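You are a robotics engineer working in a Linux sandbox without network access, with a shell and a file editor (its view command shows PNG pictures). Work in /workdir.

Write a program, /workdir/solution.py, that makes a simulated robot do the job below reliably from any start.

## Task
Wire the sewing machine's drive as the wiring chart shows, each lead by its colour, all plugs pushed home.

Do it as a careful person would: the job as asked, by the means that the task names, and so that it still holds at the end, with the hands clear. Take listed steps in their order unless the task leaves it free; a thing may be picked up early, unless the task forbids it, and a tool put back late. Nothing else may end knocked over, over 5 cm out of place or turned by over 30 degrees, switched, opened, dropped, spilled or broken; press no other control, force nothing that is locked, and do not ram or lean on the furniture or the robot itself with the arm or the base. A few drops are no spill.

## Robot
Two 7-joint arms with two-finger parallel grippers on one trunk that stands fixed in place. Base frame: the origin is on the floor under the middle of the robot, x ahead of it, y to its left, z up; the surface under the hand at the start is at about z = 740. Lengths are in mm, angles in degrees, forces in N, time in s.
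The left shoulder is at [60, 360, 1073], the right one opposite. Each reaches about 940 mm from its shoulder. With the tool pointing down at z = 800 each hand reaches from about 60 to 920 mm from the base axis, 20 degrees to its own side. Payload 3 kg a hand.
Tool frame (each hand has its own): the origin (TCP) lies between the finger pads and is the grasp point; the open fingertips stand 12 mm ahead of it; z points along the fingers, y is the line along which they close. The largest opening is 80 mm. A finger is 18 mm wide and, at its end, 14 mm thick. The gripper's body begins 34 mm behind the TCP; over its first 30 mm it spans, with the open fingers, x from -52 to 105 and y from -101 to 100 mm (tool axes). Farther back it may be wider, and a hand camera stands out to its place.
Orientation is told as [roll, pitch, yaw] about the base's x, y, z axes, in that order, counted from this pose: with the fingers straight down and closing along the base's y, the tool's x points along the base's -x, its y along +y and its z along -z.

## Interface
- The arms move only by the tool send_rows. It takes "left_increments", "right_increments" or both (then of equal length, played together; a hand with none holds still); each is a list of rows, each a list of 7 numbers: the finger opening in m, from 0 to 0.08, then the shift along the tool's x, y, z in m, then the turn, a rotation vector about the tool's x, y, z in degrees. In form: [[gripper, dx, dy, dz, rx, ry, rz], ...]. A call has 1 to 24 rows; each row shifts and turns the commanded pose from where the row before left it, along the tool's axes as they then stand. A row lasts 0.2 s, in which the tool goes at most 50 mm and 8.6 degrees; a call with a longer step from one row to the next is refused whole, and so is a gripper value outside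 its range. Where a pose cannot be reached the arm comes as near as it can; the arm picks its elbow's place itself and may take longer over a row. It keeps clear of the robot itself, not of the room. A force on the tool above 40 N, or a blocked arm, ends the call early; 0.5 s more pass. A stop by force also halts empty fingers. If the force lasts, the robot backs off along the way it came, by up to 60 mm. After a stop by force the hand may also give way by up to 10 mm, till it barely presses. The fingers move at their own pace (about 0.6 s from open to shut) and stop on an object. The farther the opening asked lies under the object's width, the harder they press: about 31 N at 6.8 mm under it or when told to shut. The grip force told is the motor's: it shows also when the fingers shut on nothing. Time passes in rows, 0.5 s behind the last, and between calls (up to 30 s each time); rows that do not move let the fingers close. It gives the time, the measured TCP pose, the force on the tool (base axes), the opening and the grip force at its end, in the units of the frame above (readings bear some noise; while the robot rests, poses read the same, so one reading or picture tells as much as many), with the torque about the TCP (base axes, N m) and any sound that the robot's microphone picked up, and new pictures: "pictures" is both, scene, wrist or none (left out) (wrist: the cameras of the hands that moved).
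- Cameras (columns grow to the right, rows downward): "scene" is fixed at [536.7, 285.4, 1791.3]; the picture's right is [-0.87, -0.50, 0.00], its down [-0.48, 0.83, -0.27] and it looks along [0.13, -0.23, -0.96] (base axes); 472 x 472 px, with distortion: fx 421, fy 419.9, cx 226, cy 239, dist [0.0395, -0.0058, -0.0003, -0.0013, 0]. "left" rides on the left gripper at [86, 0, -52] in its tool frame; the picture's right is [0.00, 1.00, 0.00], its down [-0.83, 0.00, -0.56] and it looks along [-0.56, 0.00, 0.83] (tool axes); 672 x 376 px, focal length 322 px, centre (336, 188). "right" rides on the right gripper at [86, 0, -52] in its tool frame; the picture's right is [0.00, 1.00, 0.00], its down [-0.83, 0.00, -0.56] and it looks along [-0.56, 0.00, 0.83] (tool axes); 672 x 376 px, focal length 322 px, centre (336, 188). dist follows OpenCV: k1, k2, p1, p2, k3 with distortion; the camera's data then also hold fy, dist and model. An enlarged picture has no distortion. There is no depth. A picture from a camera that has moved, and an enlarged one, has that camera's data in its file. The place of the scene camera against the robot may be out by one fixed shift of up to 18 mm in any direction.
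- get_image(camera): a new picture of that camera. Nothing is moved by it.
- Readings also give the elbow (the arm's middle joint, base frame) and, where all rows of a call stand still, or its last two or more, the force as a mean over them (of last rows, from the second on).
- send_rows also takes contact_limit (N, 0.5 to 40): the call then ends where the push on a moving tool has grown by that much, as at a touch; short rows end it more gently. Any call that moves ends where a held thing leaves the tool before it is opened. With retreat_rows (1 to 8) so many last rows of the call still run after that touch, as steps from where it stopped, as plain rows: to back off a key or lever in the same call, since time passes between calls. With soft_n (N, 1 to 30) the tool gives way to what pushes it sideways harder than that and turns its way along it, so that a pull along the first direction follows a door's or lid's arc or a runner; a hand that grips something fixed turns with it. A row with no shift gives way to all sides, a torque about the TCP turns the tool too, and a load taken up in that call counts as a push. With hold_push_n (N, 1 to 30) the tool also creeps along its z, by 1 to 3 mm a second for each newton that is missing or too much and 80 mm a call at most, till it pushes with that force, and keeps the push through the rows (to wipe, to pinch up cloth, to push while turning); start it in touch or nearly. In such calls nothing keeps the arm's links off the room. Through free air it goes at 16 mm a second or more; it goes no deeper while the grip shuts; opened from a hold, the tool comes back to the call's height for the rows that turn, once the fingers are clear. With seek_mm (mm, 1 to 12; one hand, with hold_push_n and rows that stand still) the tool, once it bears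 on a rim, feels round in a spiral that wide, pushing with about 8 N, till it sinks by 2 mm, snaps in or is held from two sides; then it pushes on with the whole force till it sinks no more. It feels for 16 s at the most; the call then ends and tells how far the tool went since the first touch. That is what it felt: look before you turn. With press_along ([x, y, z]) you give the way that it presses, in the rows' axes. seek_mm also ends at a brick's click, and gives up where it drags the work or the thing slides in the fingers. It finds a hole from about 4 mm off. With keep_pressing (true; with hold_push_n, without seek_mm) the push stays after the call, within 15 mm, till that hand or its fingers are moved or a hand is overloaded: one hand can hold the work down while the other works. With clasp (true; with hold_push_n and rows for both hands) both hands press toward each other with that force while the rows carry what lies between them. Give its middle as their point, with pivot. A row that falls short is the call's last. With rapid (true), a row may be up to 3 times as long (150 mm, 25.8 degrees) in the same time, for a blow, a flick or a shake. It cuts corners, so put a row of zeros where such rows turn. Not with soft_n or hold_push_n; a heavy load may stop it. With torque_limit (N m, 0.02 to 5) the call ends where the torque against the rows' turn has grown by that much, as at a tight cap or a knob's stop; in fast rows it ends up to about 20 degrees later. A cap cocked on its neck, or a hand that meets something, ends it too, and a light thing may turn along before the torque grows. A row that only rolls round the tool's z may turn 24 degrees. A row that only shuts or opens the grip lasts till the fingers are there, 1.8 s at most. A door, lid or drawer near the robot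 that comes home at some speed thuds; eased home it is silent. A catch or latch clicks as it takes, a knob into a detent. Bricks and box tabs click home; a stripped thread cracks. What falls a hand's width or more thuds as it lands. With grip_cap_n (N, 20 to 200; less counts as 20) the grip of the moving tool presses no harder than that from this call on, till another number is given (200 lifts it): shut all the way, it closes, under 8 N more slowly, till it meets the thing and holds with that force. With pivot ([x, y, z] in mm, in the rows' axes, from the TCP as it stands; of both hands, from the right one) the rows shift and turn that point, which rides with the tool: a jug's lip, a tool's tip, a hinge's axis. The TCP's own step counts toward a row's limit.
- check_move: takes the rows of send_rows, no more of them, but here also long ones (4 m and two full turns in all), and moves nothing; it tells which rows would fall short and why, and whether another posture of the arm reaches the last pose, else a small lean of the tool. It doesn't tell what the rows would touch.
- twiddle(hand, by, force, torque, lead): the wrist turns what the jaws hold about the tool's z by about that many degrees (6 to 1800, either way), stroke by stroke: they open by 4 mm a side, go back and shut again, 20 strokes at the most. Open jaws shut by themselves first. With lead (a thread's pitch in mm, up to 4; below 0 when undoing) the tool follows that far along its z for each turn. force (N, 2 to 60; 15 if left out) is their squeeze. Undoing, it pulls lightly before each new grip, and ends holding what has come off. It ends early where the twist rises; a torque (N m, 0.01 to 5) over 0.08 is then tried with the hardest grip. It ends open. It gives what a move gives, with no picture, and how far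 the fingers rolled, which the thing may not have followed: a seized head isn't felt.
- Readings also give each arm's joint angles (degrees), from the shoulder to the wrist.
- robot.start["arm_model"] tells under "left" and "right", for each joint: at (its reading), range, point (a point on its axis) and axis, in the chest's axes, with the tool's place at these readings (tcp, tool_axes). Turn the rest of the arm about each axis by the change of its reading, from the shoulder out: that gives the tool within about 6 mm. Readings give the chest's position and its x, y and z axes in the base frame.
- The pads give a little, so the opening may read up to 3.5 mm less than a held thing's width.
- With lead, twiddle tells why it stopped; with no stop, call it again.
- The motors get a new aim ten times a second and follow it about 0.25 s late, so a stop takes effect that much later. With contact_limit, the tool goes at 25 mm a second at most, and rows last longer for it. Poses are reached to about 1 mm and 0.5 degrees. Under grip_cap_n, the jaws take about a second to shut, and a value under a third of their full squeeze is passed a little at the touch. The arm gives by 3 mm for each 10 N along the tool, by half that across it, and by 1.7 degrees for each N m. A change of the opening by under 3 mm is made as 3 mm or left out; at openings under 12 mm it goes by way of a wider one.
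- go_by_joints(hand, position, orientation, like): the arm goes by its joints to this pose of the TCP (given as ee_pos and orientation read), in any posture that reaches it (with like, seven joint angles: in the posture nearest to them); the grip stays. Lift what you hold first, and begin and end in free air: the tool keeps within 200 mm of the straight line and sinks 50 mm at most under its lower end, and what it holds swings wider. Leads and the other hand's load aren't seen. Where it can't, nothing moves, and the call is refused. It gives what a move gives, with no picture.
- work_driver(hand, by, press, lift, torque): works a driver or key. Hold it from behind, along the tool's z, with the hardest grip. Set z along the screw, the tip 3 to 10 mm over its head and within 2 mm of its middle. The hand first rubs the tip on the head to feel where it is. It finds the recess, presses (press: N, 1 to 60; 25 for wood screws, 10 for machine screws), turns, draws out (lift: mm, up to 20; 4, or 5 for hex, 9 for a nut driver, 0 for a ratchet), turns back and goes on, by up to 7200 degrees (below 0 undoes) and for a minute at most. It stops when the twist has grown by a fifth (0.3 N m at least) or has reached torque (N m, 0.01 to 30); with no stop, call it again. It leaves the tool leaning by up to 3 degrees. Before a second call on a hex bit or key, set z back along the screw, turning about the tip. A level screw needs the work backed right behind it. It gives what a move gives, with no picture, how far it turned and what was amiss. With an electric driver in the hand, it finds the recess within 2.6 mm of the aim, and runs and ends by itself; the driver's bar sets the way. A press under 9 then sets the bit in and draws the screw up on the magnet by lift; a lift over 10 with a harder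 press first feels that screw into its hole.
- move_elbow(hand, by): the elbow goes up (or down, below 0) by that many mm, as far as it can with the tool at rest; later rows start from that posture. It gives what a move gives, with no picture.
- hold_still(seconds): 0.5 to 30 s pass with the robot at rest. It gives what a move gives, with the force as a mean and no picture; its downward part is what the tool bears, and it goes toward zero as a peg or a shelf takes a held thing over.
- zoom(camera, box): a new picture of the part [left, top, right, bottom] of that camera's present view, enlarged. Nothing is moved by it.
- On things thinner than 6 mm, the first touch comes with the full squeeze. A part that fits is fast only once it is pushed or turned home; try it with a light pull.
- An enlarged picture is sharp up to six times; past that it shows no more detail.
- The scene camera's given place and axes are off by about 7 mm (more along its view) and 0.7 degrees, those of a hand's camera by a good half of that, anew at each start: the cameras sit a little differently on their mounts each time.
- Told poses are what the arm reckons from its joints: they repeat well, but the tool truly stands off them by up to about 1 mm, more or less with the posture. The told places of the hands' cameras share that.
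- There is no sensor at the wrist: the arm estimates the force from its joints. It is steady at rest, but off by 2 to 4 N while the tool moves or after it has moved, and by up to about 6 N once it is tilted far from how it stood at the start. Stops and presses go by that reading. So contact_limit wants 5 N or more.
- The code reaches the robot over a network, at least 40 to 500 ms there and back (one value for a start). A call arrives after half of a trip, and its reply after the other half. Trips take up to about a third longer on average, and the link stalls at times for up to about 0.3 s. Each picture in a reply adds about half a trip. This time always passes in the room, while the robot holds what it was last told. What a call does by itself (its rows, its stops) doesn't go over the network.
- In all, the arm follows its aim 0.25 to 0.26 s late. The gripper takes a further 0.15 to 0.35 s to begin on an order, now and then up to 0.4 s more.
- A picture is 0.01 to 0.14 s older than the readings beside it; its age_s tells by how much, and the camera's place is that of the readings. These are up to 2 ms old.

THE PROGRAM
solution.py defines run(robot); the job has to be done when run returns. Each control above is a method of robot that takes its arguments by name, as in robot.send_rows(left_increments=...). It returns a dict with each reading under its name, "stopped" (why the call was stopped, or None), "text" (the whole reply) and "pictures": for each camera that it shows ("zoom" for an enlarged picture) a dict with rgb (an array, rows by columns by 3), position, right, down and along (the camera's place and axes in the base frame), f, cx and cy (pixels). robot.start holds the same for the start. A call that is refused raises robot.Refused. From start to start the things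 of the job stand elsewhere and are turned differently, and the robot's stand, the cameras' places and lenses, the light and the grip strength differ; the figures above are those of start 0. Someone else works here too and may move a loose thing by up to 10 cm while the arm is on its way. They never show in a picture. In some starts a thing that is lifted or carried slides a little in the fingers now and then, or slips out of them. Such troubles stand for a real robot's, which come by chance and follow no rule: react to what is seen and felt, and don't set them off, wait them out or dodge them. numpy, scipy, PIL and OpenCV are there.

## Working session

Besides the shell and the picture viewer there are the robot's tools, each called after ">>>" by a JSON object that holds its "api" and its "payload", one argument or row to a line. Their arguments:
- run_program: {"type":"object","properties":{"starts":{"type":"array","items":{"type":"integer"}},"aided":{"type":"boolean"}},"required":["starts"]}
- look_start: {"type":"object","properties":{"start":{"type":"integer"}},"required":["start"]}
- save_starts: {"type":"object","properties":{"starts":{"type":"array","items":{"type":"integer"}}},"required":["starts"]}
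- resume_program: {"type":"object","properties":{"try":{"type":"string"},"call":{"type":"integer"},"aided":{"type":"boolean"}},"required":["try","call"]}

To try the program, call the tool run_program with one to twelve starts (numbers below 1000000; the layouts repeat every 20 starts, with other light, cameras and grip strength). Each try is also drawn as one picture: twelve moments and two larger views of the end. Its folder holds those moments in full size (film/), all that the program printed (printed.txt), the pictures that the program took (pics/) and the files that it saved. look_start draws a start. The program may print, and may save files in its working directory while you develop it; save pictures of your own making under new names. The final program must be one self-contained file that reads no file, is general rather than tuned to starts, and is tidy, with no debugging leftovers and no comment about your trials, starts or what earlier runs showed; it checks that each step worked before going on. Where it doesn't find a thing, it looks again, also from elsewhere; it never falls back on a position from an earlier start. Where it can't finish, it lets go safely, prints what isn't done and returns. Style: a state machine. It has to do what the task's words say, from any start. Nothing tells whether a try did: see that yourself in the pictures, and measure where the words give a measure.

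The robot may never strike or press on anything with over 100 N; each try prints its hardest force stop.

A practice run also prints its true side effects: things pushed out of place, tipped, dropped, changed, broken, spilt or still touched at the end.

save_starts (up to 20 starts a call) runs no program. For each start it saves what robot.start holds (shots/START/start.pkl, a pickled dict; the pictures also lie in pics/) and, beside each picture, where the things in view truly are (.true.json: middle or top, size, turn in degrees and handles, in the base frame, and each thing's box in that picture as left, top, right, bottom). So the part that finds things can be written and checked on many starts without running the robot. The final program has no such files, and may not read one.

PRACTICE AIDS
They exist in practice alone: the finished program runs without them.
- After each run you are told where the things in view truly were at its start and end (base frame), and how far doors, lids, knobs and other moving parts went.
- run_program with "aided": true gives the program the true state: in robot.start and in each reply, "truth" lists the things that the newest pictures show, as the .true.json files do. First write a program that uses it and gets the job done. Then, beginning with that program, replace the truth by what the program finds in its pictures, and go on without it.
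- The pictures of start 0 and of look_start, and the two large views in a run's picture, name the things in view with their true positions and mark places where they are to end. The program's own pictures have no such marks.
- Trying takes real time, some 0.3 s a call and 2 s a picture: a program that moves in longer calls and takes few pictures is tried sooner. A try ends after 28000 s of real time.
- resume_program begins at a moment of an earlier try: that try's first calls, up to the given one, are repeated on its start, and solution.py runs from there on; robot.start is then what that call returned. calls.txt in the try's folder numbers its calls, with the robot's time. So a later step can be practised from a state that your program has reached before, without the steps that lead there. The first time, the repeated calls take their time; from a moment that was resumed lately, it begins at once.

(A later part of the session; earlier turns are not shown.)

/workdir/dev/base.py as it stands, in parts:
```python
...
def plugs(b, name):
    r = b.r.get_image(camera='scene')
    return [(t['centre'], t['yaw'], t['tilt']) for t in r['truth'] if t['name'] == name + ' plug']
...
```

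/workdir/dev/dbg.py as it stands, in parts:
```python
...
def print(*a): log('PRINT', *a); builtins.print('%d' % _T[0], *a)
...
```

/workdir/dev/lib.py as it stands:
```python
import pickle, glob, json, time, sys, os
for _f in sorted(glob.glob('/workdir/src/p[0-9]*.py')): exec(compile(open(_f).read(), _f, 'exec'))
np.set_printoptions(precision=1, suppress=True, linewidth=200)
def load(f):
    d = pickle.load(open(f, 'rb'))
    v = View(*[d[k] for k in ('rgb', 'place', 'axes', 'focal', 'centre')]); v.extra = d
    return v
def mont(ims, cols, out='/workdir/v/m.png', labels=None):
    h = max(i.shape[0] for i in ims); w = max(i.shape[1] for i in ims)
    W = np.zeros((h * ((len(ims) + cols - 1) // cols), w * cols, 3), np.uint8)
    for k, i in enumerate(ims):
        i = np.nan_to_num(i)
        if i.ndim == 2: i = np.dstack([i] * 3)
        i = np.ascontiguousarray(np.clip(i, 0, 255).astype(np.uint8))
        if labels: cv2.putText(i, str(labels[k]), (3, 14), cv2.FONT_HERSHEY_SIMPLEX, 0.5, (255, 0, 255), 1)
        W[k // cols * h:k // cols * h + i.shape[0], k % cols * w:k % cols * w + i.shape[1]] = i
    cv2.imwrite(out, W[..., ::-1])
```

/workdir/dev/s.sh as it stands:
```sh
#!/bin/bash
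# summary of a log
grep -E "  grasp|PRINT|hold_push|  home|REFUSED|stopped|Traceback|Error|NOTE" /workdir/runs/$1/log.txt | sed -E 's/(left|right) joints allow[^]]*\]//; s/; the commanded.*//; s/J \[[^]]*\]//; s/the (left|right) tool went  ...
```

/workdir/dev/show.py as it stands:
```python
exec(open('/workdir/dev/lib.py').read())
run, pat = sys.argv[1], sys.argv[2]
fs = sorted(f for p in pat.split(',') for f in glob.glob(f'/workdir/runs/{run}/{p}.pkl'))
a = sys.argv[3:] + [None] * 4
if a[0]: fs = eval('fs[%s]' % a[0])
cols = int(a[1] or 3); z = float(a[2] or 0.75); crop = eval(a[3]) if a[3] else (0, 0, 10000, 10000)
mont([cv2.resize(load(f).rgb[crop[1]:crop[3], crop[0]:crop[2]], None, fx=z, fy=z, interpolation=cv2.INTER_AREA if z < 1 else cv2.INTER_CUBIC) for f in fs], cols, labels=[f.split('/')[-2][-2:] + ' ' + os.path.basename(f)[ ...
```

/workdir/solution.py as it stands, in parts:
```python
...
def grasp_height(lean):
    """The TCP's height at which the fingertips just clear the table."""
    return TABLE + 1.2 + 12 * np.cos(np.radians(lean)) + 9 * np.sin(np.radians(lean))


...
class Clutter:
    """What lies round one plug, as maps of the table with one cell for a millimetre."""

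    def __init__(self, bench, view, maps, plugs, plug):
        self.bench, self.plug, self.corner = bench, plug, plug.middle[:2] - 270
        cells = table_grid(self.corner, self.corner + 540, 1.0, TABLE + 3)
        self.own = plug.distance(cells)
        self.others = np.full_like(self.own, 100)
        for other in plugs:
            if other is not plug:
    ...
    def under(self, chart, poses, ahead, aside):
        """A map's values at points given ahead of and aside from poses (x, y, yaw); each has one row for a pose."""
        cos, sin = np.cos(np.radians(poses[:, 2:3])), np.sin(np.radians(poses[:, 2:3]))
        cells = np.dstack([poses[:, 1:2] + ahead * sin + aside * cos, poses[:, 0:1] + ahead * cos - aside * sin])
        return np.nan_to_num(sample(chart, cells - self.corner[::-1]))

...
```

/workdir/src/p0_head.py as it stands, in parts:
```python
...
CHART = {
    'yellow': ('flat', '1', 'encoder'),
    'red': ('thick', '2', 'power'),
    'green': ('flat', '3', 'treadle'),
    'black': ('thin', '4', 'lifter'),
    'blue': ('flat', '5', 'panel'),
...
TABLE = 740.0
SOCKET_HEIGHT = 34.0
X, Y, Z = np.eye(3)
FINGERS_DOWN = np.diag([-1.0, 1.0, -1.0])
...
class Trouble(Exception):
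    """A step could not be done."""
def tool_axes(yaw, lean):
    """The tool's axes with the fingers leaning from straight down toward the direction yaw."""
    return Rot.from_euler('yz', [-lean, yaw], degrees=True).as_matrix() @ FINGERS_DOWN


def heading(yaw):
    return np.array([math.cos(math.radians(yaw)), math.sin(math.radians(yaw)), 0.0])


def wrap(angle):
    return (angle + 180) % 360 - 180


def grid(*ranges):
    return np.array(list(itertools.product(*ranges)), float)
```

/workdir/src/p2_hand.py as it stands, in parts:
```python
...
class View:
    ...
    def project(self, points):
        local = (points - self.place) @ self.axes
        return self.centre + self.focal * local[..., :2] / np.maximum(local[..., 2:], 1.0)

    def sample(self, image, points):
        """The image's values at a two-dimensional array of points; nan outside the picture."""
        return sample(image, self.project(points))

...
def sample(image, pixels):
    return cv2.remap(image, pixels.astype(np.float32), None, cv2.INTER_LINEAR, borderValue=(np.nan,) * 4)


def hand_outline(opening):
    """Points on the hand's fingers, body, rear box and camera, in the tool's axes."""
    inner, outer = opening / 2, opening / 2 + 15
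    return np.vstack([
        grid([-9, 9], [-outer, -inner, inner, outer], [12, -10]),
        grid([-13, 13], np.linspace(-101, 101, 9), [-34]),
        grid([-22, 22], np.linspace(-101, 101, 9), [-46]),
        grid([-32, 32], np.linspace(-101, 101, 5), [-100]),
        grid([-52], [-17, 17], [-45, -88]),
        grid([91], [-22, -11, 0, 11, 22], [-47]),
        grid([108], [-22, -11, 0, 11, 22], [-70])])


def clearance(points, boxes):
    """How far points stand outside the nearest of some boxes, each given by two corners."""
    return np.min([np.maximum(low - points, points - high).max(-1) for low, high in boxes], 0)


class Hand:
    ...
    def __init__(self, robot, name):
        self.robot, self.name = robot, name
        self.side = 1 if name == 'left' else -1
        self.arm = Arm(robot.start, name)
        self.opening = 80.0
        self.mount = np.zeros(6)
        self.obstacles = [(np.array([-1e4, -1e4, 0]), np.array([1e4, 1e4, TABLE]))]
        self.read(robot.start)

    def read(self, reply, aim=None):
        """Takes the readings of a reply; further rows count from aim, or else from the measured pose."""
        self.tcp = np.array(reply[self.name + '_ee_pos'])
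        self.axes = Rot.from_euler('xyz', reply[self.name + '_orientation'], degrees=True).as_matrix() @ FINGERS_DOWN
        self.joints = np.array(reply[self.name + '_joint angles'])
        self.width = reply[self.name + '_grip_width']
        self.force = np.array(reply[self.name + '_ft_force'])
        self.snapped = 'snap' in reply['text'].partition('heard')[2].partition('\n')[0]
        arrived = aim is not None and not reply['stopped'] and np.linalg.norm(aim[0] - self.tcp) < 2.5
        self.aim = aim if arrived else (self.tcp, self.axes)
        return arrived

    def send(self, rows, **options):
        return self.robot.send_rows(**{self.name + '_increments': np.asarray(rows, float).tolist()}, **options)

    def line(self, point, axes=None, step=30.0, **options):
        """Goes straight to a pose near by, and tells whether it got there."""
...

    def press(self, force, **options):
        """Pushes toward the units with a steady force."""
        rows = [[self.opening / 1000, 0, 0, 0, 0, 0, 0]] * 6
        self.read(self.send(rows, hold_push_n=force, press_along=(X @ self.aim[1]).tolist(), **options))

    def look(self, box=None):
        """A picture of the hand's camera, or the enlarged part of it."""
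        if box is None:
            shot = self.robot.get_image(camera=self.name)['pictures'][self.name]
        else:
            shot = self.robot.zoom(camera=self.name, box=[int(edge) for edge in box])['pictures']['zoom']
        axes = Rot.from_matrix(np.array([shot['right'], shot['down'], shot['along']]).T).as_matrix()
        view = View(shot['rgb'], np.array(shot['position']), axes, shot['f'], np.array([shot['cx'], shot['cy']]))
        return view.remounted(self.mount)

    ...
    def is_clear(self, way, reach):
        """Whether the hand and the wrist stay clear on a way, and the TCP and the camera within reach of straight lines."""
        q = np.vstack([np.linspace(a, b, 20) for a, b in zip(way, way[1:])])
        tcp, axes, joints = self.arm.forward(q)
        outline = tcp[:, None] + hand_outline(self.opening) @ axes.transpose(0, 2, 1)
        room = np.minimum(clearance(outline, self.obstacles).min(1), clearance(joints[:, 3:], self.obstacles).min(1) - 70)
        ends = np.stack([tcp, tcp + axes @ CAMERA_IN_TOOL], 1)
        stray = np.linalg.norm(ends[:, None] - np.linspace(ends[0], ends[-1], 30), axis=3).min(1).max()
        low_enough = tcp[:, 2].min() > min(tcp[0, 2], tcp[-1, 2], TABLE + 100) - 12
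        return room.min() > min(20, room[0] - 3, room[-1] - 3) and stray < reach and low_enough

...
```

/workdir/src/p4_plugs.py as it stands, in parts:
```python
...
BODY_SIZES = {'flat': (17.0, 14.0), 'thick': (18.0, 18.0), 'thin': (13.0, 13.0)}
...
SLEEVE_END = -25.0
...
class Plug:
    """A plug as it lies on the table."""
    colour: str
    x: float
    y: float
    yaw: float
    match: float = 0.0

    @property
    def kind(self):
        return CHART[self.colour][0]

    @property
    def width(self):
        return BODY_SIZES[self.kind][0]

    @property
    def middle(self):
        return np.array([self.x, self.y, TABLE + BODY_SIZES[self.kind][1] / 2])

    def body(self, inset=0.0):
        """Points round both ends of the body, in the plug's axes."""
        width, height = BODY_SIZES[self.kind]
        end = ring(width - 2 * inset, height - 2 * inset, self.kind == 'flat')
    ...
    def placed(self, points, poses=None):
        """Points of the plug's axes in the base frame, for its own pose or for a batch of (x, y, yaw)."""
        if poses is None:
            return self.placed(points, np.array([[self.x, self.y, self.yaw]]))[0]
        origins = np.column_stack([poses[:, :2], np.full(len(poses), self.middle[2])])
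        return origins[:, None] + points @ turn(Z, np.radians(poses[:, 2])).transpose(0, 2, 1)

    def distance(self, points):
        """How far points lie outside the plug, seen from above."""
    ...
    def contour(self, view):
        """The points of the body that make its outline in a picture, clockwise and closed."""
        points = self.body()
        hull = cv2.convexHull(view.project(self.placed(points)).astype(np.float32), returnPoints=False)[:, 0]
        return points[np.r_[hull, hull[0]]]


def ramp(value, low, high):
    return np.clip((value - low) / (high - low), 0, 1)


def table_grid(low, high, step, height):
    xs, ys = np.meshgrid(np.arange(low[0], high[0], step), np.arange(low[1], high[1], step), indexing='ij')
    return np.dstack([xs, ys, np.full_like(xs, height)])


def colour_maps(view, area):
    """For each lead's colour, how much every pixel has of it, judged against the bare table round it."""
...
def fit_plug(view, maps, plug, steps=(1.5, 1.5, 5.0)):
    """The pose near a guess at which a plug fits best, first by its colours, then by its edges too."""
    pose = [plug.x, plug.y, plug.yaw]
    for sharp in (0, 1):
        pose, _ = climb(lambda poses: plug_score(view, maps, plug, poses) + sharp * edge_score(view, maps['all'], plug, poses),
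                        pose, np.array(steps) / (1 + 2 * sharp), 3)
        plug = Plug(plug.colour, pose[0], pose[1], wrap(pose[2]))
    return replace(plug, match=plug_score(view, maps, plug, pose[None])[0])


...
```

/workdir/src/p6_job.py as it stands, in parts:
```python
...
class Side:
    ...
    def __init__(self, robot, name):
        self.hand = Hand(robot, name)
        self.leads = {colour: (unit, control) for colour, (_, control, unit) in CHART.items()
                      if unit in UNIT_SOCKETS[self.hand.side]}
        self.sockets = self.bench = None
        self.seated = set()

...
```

View /workdir/v/m.png

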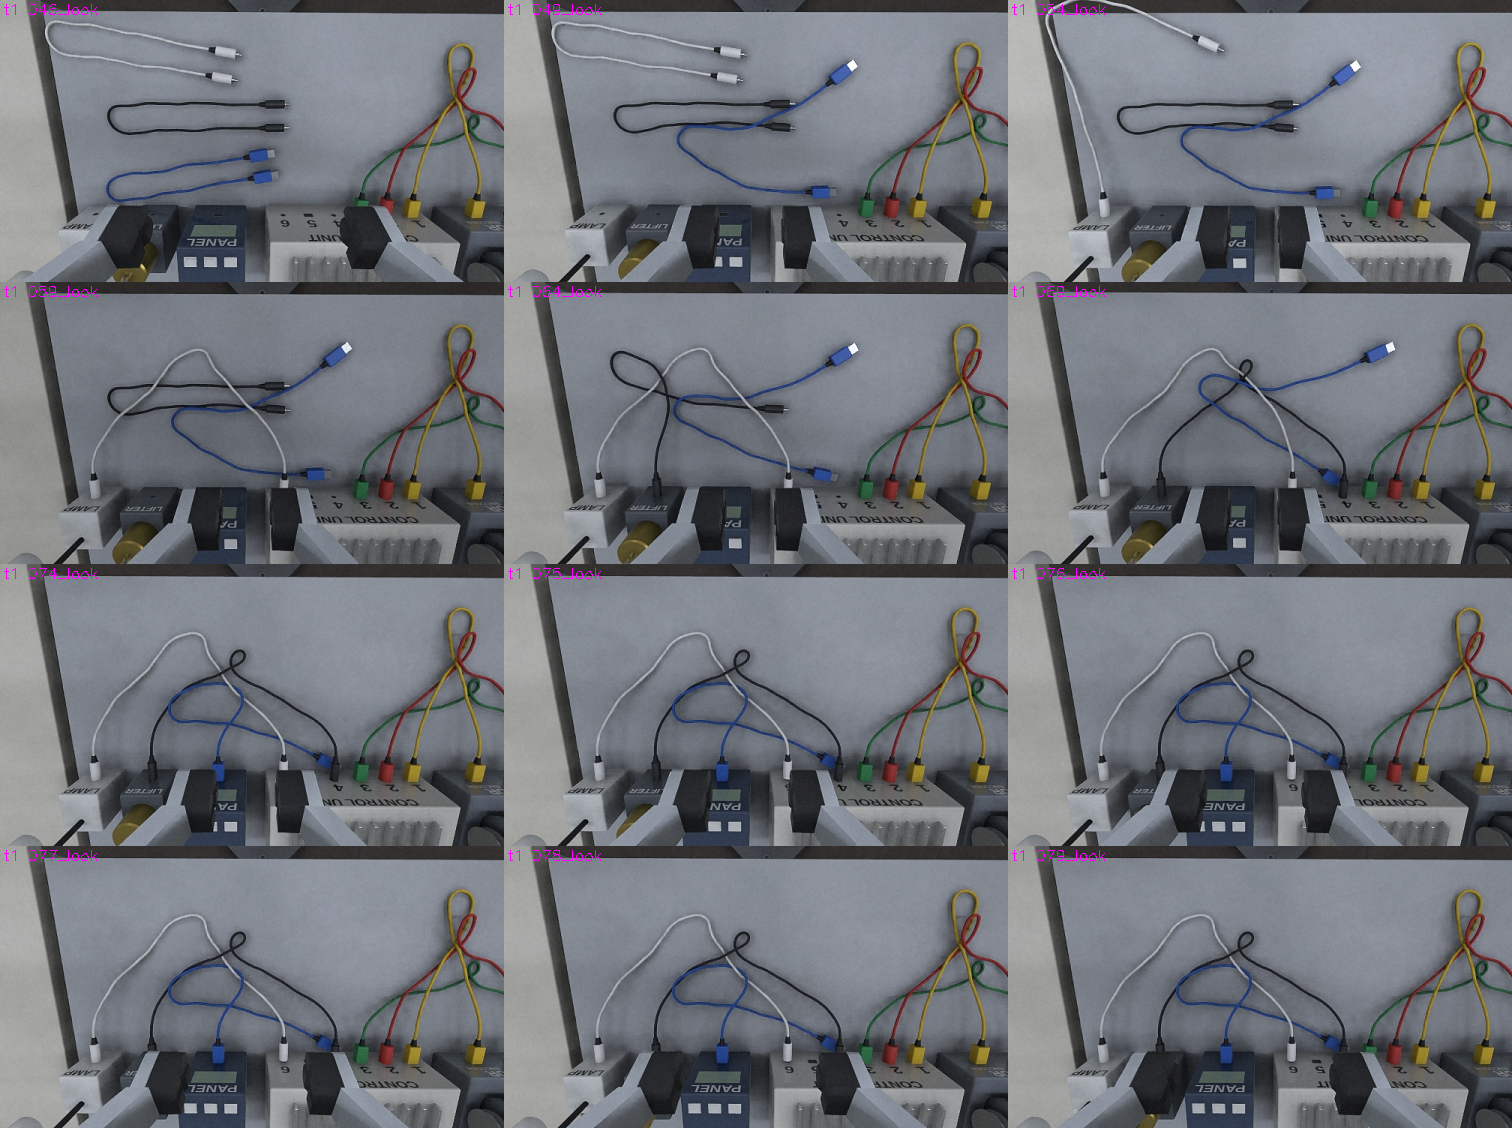

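```bash
cd /workdir && ls runs/012_start2/*.pkl | tail -38 | xargs -n1 basename | tr '\n' ' '; python dev/show.py 012_start2 '05[4-9]*,06*,07*,08*' '' 4 1 '(186,60,486,330)' ; python - <<'EOF'
exec(open('dev/lib.py').read())
fs=[f for f in sorted(glob.glob('runs/012_start2/*.pkl')) if 'look' not in f and 'survey' not in f and 'check' not in f]
fs=[f for f in fs if load(f).extra['plug']['colour'] in('black','white')]
mont([load(f).rgb[60:360,186:486] for f in fs],4,labels=[os.path.basename(f) for f in fs])
EOF
```

```text
049_survey.pkl 050_survey.pkl 051_survey.pkl 052_survey.pkl 053_look.pkl 054_approach.pkl 055_after_take.pkl 056_after_carry.pkl 057_after_insert.pkl 058_look.pkl 059_approach.pkl 060_after_take.pkl 061_after_carry.pkl 062_after_insert.pkl 063_look.pkl 064_approach.pkl 065_after_take.pkl 066_after_carry.pkl 067_after_insert.pkl 068_look.pkl 069_approach.pkl 070_after_take.pkl 071_look.pkl 072_approach.pkl 073_after_take.pkl 074_after_carry.pkl 075_after_insert.pkl 076_look.pkl 077_approach.pkl 078_after_take.pkl 079_after_carry.pkl 080_after_insert.pkl 081_look.pkl 082_approach.pkl 083_after_take.pkl 084_after_carry.pkl 085_after_insert.pkl 086_check.pkl 
```

View /workdir/v/m.png

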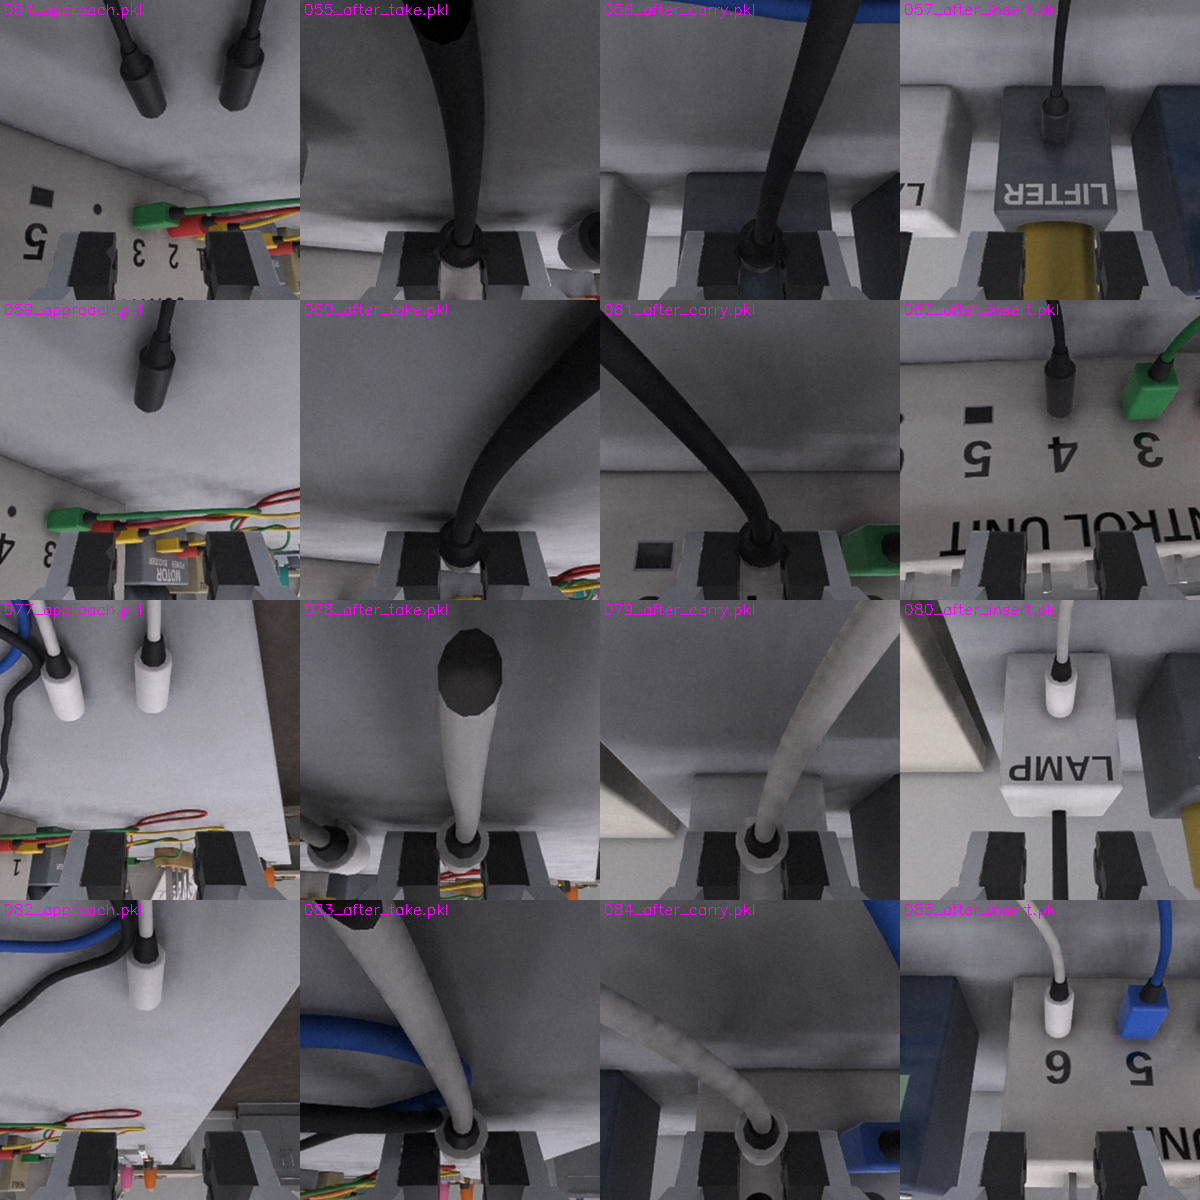

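```bash
cd /workdir && cat > dev/t_hov.py <<'EOF'
exec(open('dev/lib.py').read())
from collections import defaultdict
def tplug(v,p):
    c=[t for t in (v.extra['truth'] or []) if t['name']==p.colour+' plug']
    if not c: return None
    t=min(c,key=lambda t:np.linalg.norm(np.array(t['centre'])-p.middle))
    return t if np.linalg.norm(np.array(t['centre'])-p.middle)<15 else None
def err(p,t):
    y=t['yaw']+90; y=y if abs(wrap(y-p.yaw))<90 else y+180
    e=p.middle-t['centre']; return np.array([e@heading(y),e@heading(y+90),wrap(p.yaw-y)])
if __name__=='__main__':
  E=defaultdict(list)
  for f in sorted(glob.glob('runs/012_start*/*_approach.pkl')):
    v=load(f); p=Plug(**v.extra['plug']); t=tplug(v,p)
    if not t: continue
    maps=colour_maps(v,p.middle[:2]+[[-90],[90]]); q=fit_plug(v,maps,p)
    E[p.colour].append(np.r_[err(p,t),err(q,t),t['centre'][2],t['tilt']])
    if p.kind=='thin': print(f[9:],p.colour,E[p.colour][-1],t['foot_top_z'])
  for c in E: e=np.array(E[c]); print(c,len(e),e.mean(0),e.std(0))
EOF
python dev/t_hov.py
```

```text
start0/067_approach.pkl black [  0.3  -1.1  -0.6   0.4  -0.9  -0.2 747.   90. ] [739.0, 754.0]
start0/072_approach.pkl black [  0.2  -1.   -0.1  -1.7  -1.7   2.8 747.   90. ] [738.0, 755.0]
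start1/060_approach.pkl black [  0.4   0.9  -0.2  -0.4   0.3   1.5 747.   90. ] [740.0, 753.0]
start1/065_approach.pkl black [  1.8   0.5  -2.    5.8   0.9  -2.8 747.   90. ] [740.0, 753.0]
start2/054_approach.pkl black [ -0.1   0.8   0.1  -0.9   0.   -0.3 746.   90. ] [740.0, 753.0]
start2/059_approach.pkl black [ -0.8   0.9   0.1  -1.5  -0.4   1.3 747.   90. ] [740.0, 753.0]
red 22 [ -1.2  -0.9  -0.3  -0.9  -0.4  -0.5 749.   90. ] [0.6 0.9 1.8 1.  0.7 2.3 0.  0. ]
green 9 [ -1.5  -0.5  -0.1   0.2  -0.2   0.2 747.   90. ] [0.7 1.  1.1 0.4 0.9 1.1 0.  0. ]
yellow 11 [ -1.8  -0.5  -0.6  -0.3  -0.3   2.5 747.   89.8] [0.4 1.  3.2 1.1 1.  2.9 0.  0.6]
blue 8 [ -0.9   0.5   0.3  -0.1  -0.3  -1.6 747.2  89.6] [0.4 0.9 1.  1.3 0.9 3.1 0.7 1. ]
black 6 [  0.3   0.2  -0.4   0.3  -0.3   0.4 746.8  90. ] [0.8 0.9 0.7 2.5 0.8 1.8 0.4 0. ]
```

```bash
cd /workdir; f() { grep -E " c($2) " runs/$1/log.txt | grep -E "send|go_b" | sed -E 's/(left|right) joints allow[^]]*\]//; s/; the commanded.*//; s/J \[[^]]*\]//; s/ +/ /g' | cut -c1-190; }; f 012_start1 '4[3-9]'; echo; f 012_start2 '26[3-9]'; echo; f 012_start2 '3[4-9]|4[0-3]'; python - <<'EOF'
exec(open('dev/lib.py').read())
v=load('runs/012_start2/082_approach.pkl'); print([t['name'] for t in v.extra['truth']])
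EOF
dev/s.sh 012_start0 | grep -v "  *grasp.*cpu 0\." | cut -c1-150
```

```text
 82.9 c43 send l {'contact_limit': 10} [655.1, 356.1, 781.6] [0.0, -25.9, 0.0] F [0.6, -0.2, 1.0] w 16.8 33.4 
 89.2 c45 send l {'hold_push_n': 22, 'seek_mm': 5} [669.0, 355.2, 781.7] [0.0, -24.3, -0.3] F [-1.5, 1.4, -1.0] w 16.8 32.5 |the left tool went since the first touch: [5.7, 0.1, 0.8]|stopped
 91.3 c46 send l {'hold_push_n': 30} [673.0, 355.0, 780.7] [0.0, -23.5, -0.3] F [-30.9, 0.4, 5.6] w 16.8 32.5 |heard: snap
 94.0 c47 send l [672.9, 355.0, 780.7] [0.0, -23.5, -0.3] F [-2.0, 0.2, 0.2] w 24.9 0.1 
 95.9 c48 send l [676.1, 354.9, 826.3] [0.2, -24.0, -0.3] F [0.1, 0.5, -1.2] w 24.9 0.1 
 97.5 c49 send l [646.0, 355.1, 845.7] [-0.1, -24.5, -0.2] F [1.1, -0.6, -0.6] w 24.9 0.0 

 484.4 c263 send r {'contact_limit': 10} [708.1, 130.0, 783.5] [0.0, -30.0, 0.3] F [-0.9, -0.4, 2.5] w 11.8 28.9 
 502.5 c265 send r {'hold_push_n': 22, 'seek_mm': 5} [717.8, 128.4, 784.7] [4.2, -29.6, -0.9] F [-6.9, 7.6, 1.4] w 11.8 28.8 |the right tool went since the first touch: [4.7, -2.0, 1.2]
 504.6 c266 send r {'hold_push_n': 30} [728.7, 129.3, 783.9] [4.1, -29.2, -0.9] F [-20.6, 4.2, 2.4] w 11.8 29.3 
 506.8 c267 send r [728.6, 129.3, 783.9] [4.1, -29.2, -0.9] F [-0.5, 1.3, 1.0] w 19.7 0.0 
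 508.6 c268 send r [730.7, 123.5, 829.4] [4.1, -29.6, -1.4] F [-1.5, 0.9, 1.2] w 19.7 0.0 
 510.1 c269 send r [700.7, 123.5, 849.4] [4.0, -29.7, -1.3] F [-1.5, 0.3, 1.8] w 19.7 0.0 

 65.5 c34 send l [647.3, 236.9, 794.1] [0.1, -10.1, 50.8] F [-1.7, -1.6, -0.5] w 47.6 0.0 
 66.7 c35 send l [646.9, 237.5, 774.6] [0.1, -10.1, 50.7] F [-0.2, -0.8, 0.2] w 47.6 0.1 
 68.6 c36 send l {'contact_limit': 8} [647.1, 236.5, 755.2] [0.1, -10.1, 50.7] F [-0.3, -1.0, 0.2] w 47.6 0.0 
 70.2 c37 send l [647.0, 236.6, 755.1] [0.1, -10.1, 50.7] F [-0.4, -0.9, 0.2] w 16.9 29.0 
 72.2 c39 send l [640.6, 236.6, 777.0] [0.1, -10.1, 50.7] F [-1.1, -0.9, -1.3] w 16.9 29.1 
 75.2 c40 send l [588.7, 344.9, 776.3] [0.1, -10.2, 59.8] F [0.4, -1.0, -0.2] w 16.9 28.9 
 76.8 c41 send l {'contact_limit': 6} [589.1, 345.0, 770.7] [0.1, -10.2, 59.7] F [-0.7, -0.7, -0.6] w 16.9 29.0 |stopped in row 4 (left hand): the force on the tool changed by as much as was
 78.1 c42 send l [588.5, 345.2, 771.5] [-0.1, -10.2, 59.8] F [-0.2, -0.6, 1.8] w 26.9 0.1 
 79.7 c43 send l [588.9, 345.6, 830.2] [0.1, -10.2, 59.7] F [0.0, -0.1, -0.8] w 26.9 0.0 
['red lead', 'red plug', 'red plug', 'yellow lead', 'yellow plug', 'yellow plug', 'green lead', 'green plug', 'green plug', 'blue lead', 'blue plug', 'blue plug', 'black lead', 'black plug', 'black plug', 'white lead']
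 21.9 c14 grasp red(664.3 160.0 -110 m0.91) al0 ah-8 as0.0 sk128 ln10 op54 rough c5.5 spot red(615.0 150.0 15 m0.00) cpu 2.9
 52.8 c31 grasp red(697.8 140.9 -68 m0.95) al0 ah0 as-4.0 sk45 ln30 op54 rough c4.3 spot red(555.0 140.9 30 m0.00) cpu 2.9
 74.2 c43 send l {'contact_limit': 6} [555.0, 141.2, 758.4] [0.0, -30.0, 75.0] F [-0.6, -0.5, 2.1] w 17.0 31.1 |the force on the tool changed by as mu
 80.0 c47 grasp green(497.4 199.8 -99 m0.71) al0 ah-9 as-0.5 sk0 ln30 op23 TRUE c2.2 spot None cpu 5.0
 96.8 c55 home treadle [722. 465.2 782.5]
 112.2 c63 send l P22S5 [722.9, 465.3, 783.4] [0.3, -28.5, 0.0] F [-2.1, -1.0, 1.3] w 16.2 31.1 |: [6.4, -0.4, 0.6]|heard: snap|SANK
 121.6 c70 grasp green(533.0 194.0 -102 m0.72) al0 ah-9 as-0.5 sk0 ln30 op29 TRUE c4.3 spot None cpu 5.1
 137.7 c77 send l {'contact_limit': 8} [533.4, 202.1, 758.6] [-0.1, -29.8, -100.4] F [0.2, -1.7, 5.1] w 29.4 0.0 |the force on the tool changed by as 
 139.0 c78 home 3 [722. 119.5 785.3]
 155.8 c86 send l P22S5 [723.6, 120.0, 785.8] [0.0, -28.5, 0.0] F [-4.0, 0.8, 4.2] w 16.2 30.9 |: [13.2, 1.3, 0.0]|heard: snap|SANK
 164.3 c93 grasp red(571.1 112.8 -13 m0.91) al0 ah-9 as-0.5 sk-12 ln30 op30 TRUE c5.1 spot None cpu 3.8
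 174.0 c97 PRINT approach: there is no room to take the red plug
 179.1 c100 grasp red(571.6 112.5 -12 m0.92) al0 ah-9 as-1.0 sk-12 ln30 op30 TRUE c5.9 spot None cpu 3.5
 187.4 c103 PRINT approach: there is no room to take the red plug
 192.2 c106 grasp yellow(575.3 239.1 -96 m0.60) al0 ah-8 as0.0 sk-60 ln10 op60 rough c7.7 spot yellow(515.0 289.1 -90 m0.00) cpu 4.2
 215.0 c117 send l {'contact_limit': 6} [522.7, 292.5, 758.5] [0.3, -30.0, -157.7] F [-0.9, 1.7, 5.0] w 16.2 31.3 |the force on the tool changed by as
 222.4 c121 grasp yellow(503.9 284.8 -153 m0.91) al0 ah-9 as0.0 sk0 ln30 op25 TRUE c0.5 spot None cpu 2.5
 236.3 c128 home encoder [722.1 295.1 783.3]
 255.8 c136 send l P22S5 [722.3, 295.3, 783.9] [0.0, -28.3, -0.1] F [-3.1, -0.5, 1.0] w 16.2 31.1 |: [7.5, 0.0, 0.0]|SANK
 257.7 c137 send l {'hold_push_n': 30} [724.1, 295.1, 783.2] [-0.1, -27.6, 0.0] F [-29.8, 1.7, 5.5] w 16.2 31.1 |heard: snap
 267.5 c144 grasp yellow(570.0 259.1 -108 m0.81) al0 ah-9 as-0.5 sk0 ln30 op29 TRUE c2.9 spot None cpu 2.4
 281.6 c151 home 1 [721.7 197.5 784.9]
 296.4 c159 send l P22S5 [722.6, 197.6, 785.5] [0.0, -28.5, 0.3] F [-0.7, -0.7, 0.5] w 16.2 27.8 |: [8.3, -0.3, 0.5]|heard: snap|SANK
 305.1 c166 grasp red(542.0 149.1 -30 m0.93) al0 ah-9 as0.0 sk0 ln30 op24 TRUE c0.4 spot None cpu 2.5
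 318.8 c174 home power [722.4 355.1 780.9]
 329.1 c181 send l P22S5 [718.9, 355.4, 782.4] [0.0, -29.5, 0.1] F [-1.0, 0.0, -0.1] w 17.0 30.8 |: [7.9, 0.0, 1.1]|SANK
 330.9 c182 send l {'hold_push_n': 30} [723.5, 355.1, 781.5] [0.0, -28.8, 0.2] F [-27.6, 1.4, 5.3] w 17.0 31.2 |heard: snap
 340.1 c189 grasp red(581.9 165.3 -86 m0.96) al0 ah-9 as0.0 sk0 ln30 op24 TRUE c0.4 spot None cpu 1.5
 351.3 c196 home 2 [722.1 158.4 780.8]
 365.4 c204 send l P22S5 [723.3, 159.0, 781.6] [0.4, -28.7, 0.1] F [-1.3, -0.3, 0.9] w 16.5 31.4 |: [9.1, -0.2, 0.6]|heard: snap|SANK
 398.2 c226 grasp blue(668.7 27.0 64 m0.92) al0 ah-9 as1.0 sk-12 ln30 op29 TRUE c4.4 spot None cpu 2.5
 411.2 c233 home panel [722.6 -96.4 782.8]
 425.0 c241 send r P22S5 [724.2, -96.8, 783.1] [-0.3, -31.3, 0.2] F [-0.3, 2.6, -0.5] w 16.2 31.4 |: [8.3, -0.3, 0.5]|heard: snap|SANK
 434.5 c248 grasp blue(696.7 -5.0 59 m0.93) al0 ah-8 as0.0 sk-30 ln30 op42 rough c2.6 spot blue(616.2 -55.0 60 m0.00) cpu 2.1
 459.6 c264 grasp blue(628.4 -29.9 78 m0.94) al0 ah-9 as0.0 sk0 ln30 op25 TRUE c0.6 spot None cpu 1.6
 471.9 c272 home 5 [722.8 42. 783.3]
 485.4 c280 send r P22S5 [723.2, 42.0, 780.8] [1.0, -29.3, -0.9] F [2.7, 3.4, -3.0] w 16.5 30.4 |: [9.0, -0.4, -1.2]|SANK
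 487.3 c281 send r {'hold_push_n': 30} [725.6, 42.1, 780.7] [0.7, -29.0, -0.8] F [-29.2, -5.4, 3.1] w 16.5 30.6 |heard: snap
 496.5 c288 grasp black(611.1 78.3 90 m0.90) al0 ah-9 as0.0 sk0 ln30 op19 TRUE c0.3 spot None cpu 1.5
 508.9 c296 home lifter [ 722.6 -197.6 783.2]
 522.5 c304 send r P22S5 [723.0, -198.0, 783.8] [-0.6, -27.7, 0.2] F [-0.4, 3.2, -3.6] w 11.9 31.0 |: [7.1, 0.0, 0.5]|heard: snap|SANK
 530.8 c311 grasp black(580.1 86.1 83 m0.90) al0 ah-9 as-1.0 sk6 ln30 op25 TRUE c1.5 spot None cpu 1.4
 542.5 c318 home 4 [722.9 81.1 783.9]
 569.8 c326 send r P22S5 [717.0, 79.2, 788.5] [2.1, -30.1, -0.3] F [-4.8, 14.0, -2.2] w 11.6 30.7 |: [4.7, -1.7, 3.7]
 571.7 c327 send r {'hold_push_n': 30} [726.2, 79.5, 786.0] [1.8, -29.3, -0.2] F [-22.6, 9.4, -2.1] w 11.6 30.7 |heard: snap
 579.9 c334 grasp white(541.3 -21.8 76 m0.68) al0 ah-9 as0.0 sk0 ln30 op19 TRUE c0.8 spot None cpu 1.3
 590.0 c340 send r {'contact_limit': 8} [537.6, -27.4, 758.7] [-0.1, -29.9, 74.2] F [1.0, 2.3, 2.2] w 19.7 0.6 |the force on the tool changed by as mu
 591.2 c341 home lamp [ 723.5 -284.7 786.3]
 604.5 c349 send r P22S5 [725.5, -285.2, 786.2] [-0.4, -27.0, 0.0] F [-1.6, 3.2, -1.6] w 11.3 31.0 |: [7.0, 0.0, -0.5]|heard: snap|SANK
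 613.1 c356 grasp white(503.1 -31.4 82 m0.90) al0 ah-9 as0.0 sk0 ln30 op19 TRUE c1.1 spot None cpu 1.4
 624.3 c363 home 6 [723.5 3. 783.5]
 638.3 c371 send r P22S5 [730.8, 2.8, 783.8] [-1.1, -28.5, 0.4] F [-2.0, 2.1, -2.5] w 11.9 31.2 |: [6.6, 0.3, 0.1]|heard: snap|SANK
```

```bash
cd /workdir && for k in 0 1 2 3; do grep -A3 "STATE lay_down" -B4 runs/012_start$k/log.txt | grep -E "send . +\[" | awk 'NR%4==1' | sed -E 's/.*w ([0-9.]+) .*/\1/' | tr '\n' ' '; grep "rough.*cpu 0" runs/012_start$k/log.txt | awk '{printf "%s,%s,%s ", substr($4,1,3),$8,$11}'; echo; done
python - <<'EOF'
s=open('src/p2_hand.py').read()
a=s.index('def hand_outline'); b=s.index('def clearance')
s=s[:a]+'''def hand_outline(opening):
    """Points on the hand's fingers, body, rear box and camera, in the tool's axes."""
    finger = np.vstack([grid([-9, 9], opening / 2 + np.array([0, 0.5, 1]) * thickness, [z])
                        for z, thickness in ((12, 15), (0, 17), (-12, 21), (-24, 26))])
    return np.vstack([
        finger, finger * [1, -1, 1],
        grid([-13, 0, 13], np.linspace(-101, 101, 13), [-34]),
        grid([-22, 22], np.linspace(-101, 101, 13), [-46]),
        grid([-32, 32], np.linspace(-101, 101, 5), [-100]),
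        grid([-52], [-17, 17], [-45, -88]),
        grid([91], [-22, -11, 0, 11, 22], [-47]),
        grid([108], [-22, -11, 0, 11, 22], [-70])])


'''+s[b:]
a=s.index("        self.force = np.array"); b=s.index("    def send(")
s=s[:a]+'''        self.snapped = 'snap' in reply['text'].partition('heard')[2].partition('\\n')[0]
        miss = np.inf if aim is None or reply['stopped'] else np.linalg.norm(aim[0] - self.tcp)
        self.aim = aim if miss < 14 else (self.tcp, self.axes)
        return miss < 2.5

'''+s[b:]
a=s.index("    def press("); b=s.index("    def look(")
s=s[:a]+'''    def feel(self, point, axes=None, step=5.0):
        """Goes slowly to a pose near by where nothing should be in the way."""
        if not self.line(point, axes, step, contact_limit=10):
            raise Trouble(f'the {self.name} hand met something at {np.round(self.tcp)}')

'''+s[b:]
open('src/p2_hand.py','w').write(s)
EOF
cat > src/p5_plan.py <<'EOF'
LEAN = 30.0
HOLD_BACK = 9.0
CORD_REACH = 400.0


def grasp_height(lean):
    """The TCP's height at which the fingertips just clear the table."""
    return TABLE + 1.2 + 12 * np.cos(np.radians(lean)) + 9 * np.sin(np.radians(lean))


def moved(poses, ahead, aside=0.0):
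    """Poses (x, y, yaw) shifted along and across their own headings."""
    x, y, yaw = poses.T
    cos, sin = np.cos(np.radians(yaw)), np.sin(np.radians(yaw))
    return np.column_stack([x + ahead * cos - aside * sin, y + ahead * sin + aside * cos, yaw])


@dataclass
class Grasp:
    """A way to take a plug. A 'true' hold suits its socket; a hold on its 'body' or 'cord' serves to move it."""
    plug: Plug
    hold: str
    x: float
    y: float
    yaw: float
    lean: float
    opening: float
    skew: float
    cost: float

    def pose(self):
        return np.array([self.x, self.y, grasp_height(self.lean)]), tool_axes(self.yaw, self.lean)


class Bench:
    """The table in front of the row of units, and the plugs that stand out of their sockets."""

    def __init__(self, middle):
        self.face, self.middle = middle[0], middle[1]
        self.area = np.array([[self.face - 288, self.middle - 428], [self.face - 8, self.middle + 445]])
        self.seated = {}
        self.failed = []

    def obstacles(self):
        """Boxes round the table, the units, the wall, the things to the left and the seated plugs."""
        return [(np.array([-1e4, -1e4, 0]), np.array([1e4, 1e4, TABLE])),
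                (np.array([self.face, -1e4, 0]), np.array([1e4, 1e4, TABLE + 180])),
                (np.array([self.face + 190, -1e4, 0]), np.array([1e4, 1e4, 1e4])),
                (np.array([self.face - 300, self.middle + 475, 0]), np.array([1e4, 1e4, TABLE + 240])),
                *[(socket - [45, 9, 100], socket + [0, 9, 8]) for socket in self.seated.values()]]

    def room(self, poses, lean, opening):
        """How far the hand stays from the obstacles when it is down at poses (x, y, yaw)."""
        axes = Rot.from_euler('yz', np.column_stack([-lean, poses[:, 2]]), degrees=True).as_matrix() @ FINGERS_DOWN
        outlines = hand_outline(0) + opening[:, None, None] * (hand_outline(1) - hand_outline(0))
        points = np.column_stack([poses[:, :2], grasp_height(lean)])[:, None] + outlines @ axes.transpose(0, 2, 1)
        return clearance(points.astype(np.float32), self.obstacles()[1:]).min(1)


class Clutter:
    """What lies round one plug, as maps of the table with one cell for a millimetre."""

    def __init__(self, bench, view, maps, plugs, plug):
        self.bench, self.plug, self.corner = bench, plug, plug.middle[:2] - 300
        cells = table_grid(self.corner, self.corner + 600, 1.0, TABLE + 3)
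        self.own = plug.distance(cells)
        self.others = np.full_like(self.own, 100)
        for other in plugs:
            if other is not plug:
                self.others = np.minimum(self.others, other.distance(cells))
        self.own_colour = np.nan_to_num(view.sample(maps[plug.colour], cells))
        lying = np.nan_to_num(view.sample(np.max([maps[colour] for colour in CHART], 0), cells))
        hidden = np.zeros(view.rgb.shape[:2], np.float32)
        for each in plugs:
            cv2.fillPoly(hidden, [np.round(view.project(each.placed(each.contour(view)))).astype(np.int32)], 1)
        hidden = np.nan_to_num(view.sample(cv2.dilate(hidden, np.ones((7, 7))), cells))
        self.cords = (ramp(lying, 0.5, 0.9) * (1 - hidden) * (np.minimum(self.own, self.others) > 3)).astype(np.float32)

    def under(self, chart, poses, ahead, aside):
        """A map's values at points given ahead of and aside from poses (x, y, yaw); each has one row for a pose."""
        cos, sin = np.cos(np.radians(poses[:, 2:3])), np.sin(np.radians(poses[:, 2:3]))
        cells = np.dstack([poses[:, 1:2] + ahead * sin + aside * cos, poses[:, 0:1] + ahead * cos - aside * sin])
        return np.nan_to_num(sample(chart, cells - self.corner[::-1]))

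    def finger_room(self, chart, poses, opening):
        """The least value of a map of distances under the open fingers."""
        ahead, out, side = grid(np.linspace(-10, 12, 9), [0, 4, 9, 14.5], [-1, 1]).T
        return self.under(chart, poses, ahead, side * (opening[:, None] / 2 + out)).min(1)

    def hindrance(self, poses, lean, opening, cost):
        """Adds the cost of bringing the hand down at poses (x, y, yaw); infinite where it would meet a hard thing."""
        finger_room = self.finger_room(self.others, poses, opening)
        ahead, out, side = grid(np.linspace(-10, 12, 7), np.linspace(0, 0.5, 5), [-1, 1]).T
        between = self.under(self.others, poses, ahead, side * opening[:, None] * out).min(1)
        ahead, out, side = grid(np.linspace(-6, 8, 6), np.linspace(0, 1, 11), [-1, 1]).T
        cords = self.under(self.cords, poses, ahead, side * (6 + out * (opening[:, None] / 2 + 10))).mean(1)
        ahead, aside = grid(np.linspace(-125, -97, 6), np.linspace(-23, 23, 9)).T
        camera_room = np.where(lean > 26, self.under(self.others, poses, ahead, aside).min(1), 100)
        cost = cost + 25 * cords + 3 * ramp(finger_room, 4, 0.5) ** 2 + 1.5 * ramp(camera_room, 8, 1)
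        cost[(finger_room < 0.7) | (between < 0.5) | (camera_room < 1)] = np.inf
        for grasp in self.bench.failed:
            near = np.hypot(poses[:, 0] - grasp.x, poses[:, 1] - grasp.y) < 10
            cost += 5 * (near & (np.abs(wrap(poses[:, 2] - grasp.yaw)) < 20))
        left = cost < np.inf
        if left.any():
            room = self.bench.room(poses[left], lean[left], opening[left])
            cost[left] += np.where(room > 3, 2 * ramp(room, 10, 3), np.inf)
        return cost

    def ranked(self, hold, held, options, cost, own):
        """The grasps at held poses with options (ahead, aside, skew, lean, opening), the best first."""
        ahead, aside, skew, lean, opening = options.T
        poses = moved(held + np.outer(skew, Z), ahead, aside)
        own_room = self.finger_room(own, poses, opening)
        cost = np.where(own_room > 0.7, cost + 3 * ramp(own_room, 4, 0.5) ** 2 + opening / 60 + np.abs(aside) / 8, np.inf)
        cost = self.hindrance(poses, lean, opening, cost)
        return [Grasp(self.plug, hold, *poses[index], lean[index], opening[index], skew[index], cost[index])
                for index in np.argsort(cost)[:200] if cost[index] < np.inf]

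    def trace_cord(self):
        """Poses along the plug's cord from its sleeve on, each heading toward the plug."""
        poses = [moved(self.plug.pose[None], SLEEVE_END)[0]]
        bends = np.arange(-40, 41, 5)
        while len(poses) < 20:
            tries = poses[-1] + np.outer(bends, Z)
            scores = self.under(self.own_colour, tries, -np.arange(2.0, 17), np.zeros(15)).mean(1) - np.abs(bends) / 300
            if scores.max() < 0.2:
                break
            poses.append(moved(tries[[np.argmax(scores)]], -8.0)[0])
        return np.array(poses)

    def grasps(self, hold):
        """The ways to take the plug with one kind of hold, the best first."""
        plug = self.plug
        if hold == 'true':
            leans = [LEAN] if plug.colour == 'blue' else [LEAN, 26]
            options = grid([-HOLD_BACK], np.arange(-3, 3.1, 0.5), np.arange(-12, 13, 6), leans, plug.width + np.array([6, 8, 12]))
            return self.ranked(hold, plug.pose, options, np.abs(options[:, 2]) / 6 + (LEAN - options[:, 3]) / 2, self.own)
        if hold == 'body':
            options = grid([-8, -4, 0], [-4, 0, 4], np.arange(-180, 180, 7.5), [10, LEAN], np.arange(24, 61, 6))
            cost = 3 + (wrap(2 * options[:, 2]) / 56) ** 2 + np.abs(options[:, 0] + 2) / 8 + (np.abs(options[:, 2]) > 90)
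            return self.ranked(hold, plug.pose, options, cost, self.own)
        cord = self.trace_cord()
        drawn = np.ones(self.own.shape, np.uint8)
        cv2.polylines(drawn, [np.round(cord[:, 1::-1] - self.corner[::-1]).astype(np.int32)], False, 0)
        off_cord = cv2.distanceTransform(drawn, cv2.DIST_L2, 3) - 2.5
        self.cords = self.cords * (off_cord > 2)
        skews = np.arange(-180, 180, 15)
        options = grid(range(len(cord)), [-3], [0], skews[np.abs(wrap(2 * skews)) < 121], [10, LEAN], [18, 26, 36, 48])
        cost = 6 + options[:, 0] / 5 + (wrap(2 * options[:, 3]) / 70) ** 2
        return self.ranked(hold, cord[options[:, 0].astype(int)], options[:, 1:], cost, np.minimum(self.own, off_cord))

    def spots(self, grasp, anchors):
        """Where the hand may lay the held plug down so that a true grasp can follow, the best first."""
        plug, bench = self.plug, self.bench
        poses = grid(np.arange(bench.face - 235, bench.face - 70, 15), plug.y + np.arange(-135, 136, 15), np.arange(-90, 91, 15))
        ahead, aside = grid(np.linspace(-60, 28, 23), [-8, -4, 0, 4, 8]).T
        plug_room = self.under(self.others, poses, ahead, aside).min(1)
        shift, swing = poses[:, :2] - plug.middle[:2], wrap(poses[:, 2] - plug.yaw)
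        cost = 10 * self.under(self.cords, poses, ahead, aside).mean(1) + 4 * ramp(plug_room, 25, 3)
        cost += np.hypot(*shift.T) / 70 + np.abs(shift @ heading(plug.yaw)[:2]) / 50 + np.abs(swing) / 45
        cost += 4 * ramp(np.hypot(*shift.T), 45, 20)
        behind = np.hypot(grasp.x - plug.x, grasp.y - plug.y)
        hands = moved(poses, -behind * (grasp.hold == 'cord')) + grasp.skew * Z
        inside = np.all((hands[:, :2] > bench.area[0] + [15, 60]) & (hands[:, :2] < bench.area[1] - [0, 100]), 1)
        for anchor in anchors:
            inside &= np.hypot(*(poses[:, :2] - anchor[:2]).T) < CORD_REACH
        cost[(plug_room < 3) | ~inside] = np.inf
        each = np.ones(len(poses))
        cost = self.hindrance(hands, grasp.lean * each, grasp.opening * each, cost)
        cost = self.hindrance(moved(poses, -HOLD_BACK), LEAN * each, (plug.width + 10) * each, cost)
        sprung = moved(poses - np.outer(np.clip(swing, -35, 35), Z), 5.0)
        cost += 4 * ramp(bench.room(sprung, LEAN * each, 30 * each), 20, 0)
        return [replace(grasp, x=hands[index, 0], y=hands[index, 1], yaw=hands[index, 2], cost=cost[index])
                for index in np.argsort(cost)[:40] if cost[index] < np.inf]


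EOF
python - <<'EOF'
s=open('/workdir/src/p4_plugs.py').read()
s=s.replace('''    match: float = 0.0

''','''    match: float = 0.0
    seated: bool = False

''')
s=s.replace('"""A plug as it lies on the table."""','"""A plug as it lies on the table, or as it stands out of a socket."""')
s=s.replace('''    @property
    def middle(self):
        return np.array([self.x, self.y, TABLE + BODY_SIZES[self.kind][1] / 2])
''','''    @property
    def pose(self):
        return np.array([self.x, self.y, self.yaw])

    @property
    def middle(self):
        return np.array([self.x, self.y, TABLE + (SOCKET_HEIGHT if self.seated else BODY_SIZES[self.kind][1] / 2)])
''')
s=s.replace("self.placed(points, np.array([[self.x, self.y, self.yaw]]))[0]","self.placed(points, self.pose[None])[0]")
s=s.replace("    pose = [plug.x, plug.y, plug.yaw]\n","    pose = plug.pose\n")
open('/workdir/src/p4_plugs.py','w').write(s)
s=open('/workdir/src/p2_hand.py').read()
s=s.replace("        self.obstacles = [(np.array([-1e4, -1e4, 0]), np.array([1e4, 1e4, TABLE]))]\n","        self.bench = None\n")
s=s.replace("""        room = np.minimum(clearance(outline, self.obstacles).min(1), clearance(joints[:, 3:], self.obstacles).min(1) - 70)
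""","""        obstacles = self.bench.obstacles() if self.bench else [TABLE_BOX]
        room = np.minimum(clearance(outline, obstacles).min(1), clearance(joints[:, 3:], obstacles[:4]).min(1) - 70)
""")
open('/workdir/src/p2_hand.py','w').write(s)
s=open('/workdir/src/p0_head.py').read()
s=s.replace("SOCKET_HEIGHT = 34.0\n","TABLE_BOX = (np.array([-1e4, -1e4, 0]), np.array([1e4, 1e4, TABLE]))\nSOCKET_HEIGHT = 34.0\n")
open('/workdir/src/p0_head.py','w').write(s)
s=open('/workdir/src/p5_plan.py').read()
s=s.replace("return [(np.array([-1e4, -1e4, 0]), np.array([1e4, 1e4, TABLE])),","return [TABLE_BOX,")
open('/workdir/src/p5_plan.py','w').write(s)
EOF
```

```text
59.9 54.3 60.2 42.4 red,al0,sk120 red,al0,sk45 yel,al0,sk-68 blu,al0,sk-30 
29.9 60.3 60.0 red,al-28,sk15 yel,al0,sk120 blu,al0,sk-128 
60.0 47.6 48.2 42.2 red,al0,sk120 red,al0,sk150 red,al0,sk-142 blu,al0,sk-38 
60.2 red,al0,sk128 red,al0,sk68 red,al0,sk68 red,al0,sk68 red,al0,sk68 red,al0,sk75 red,al0,sk68 
```

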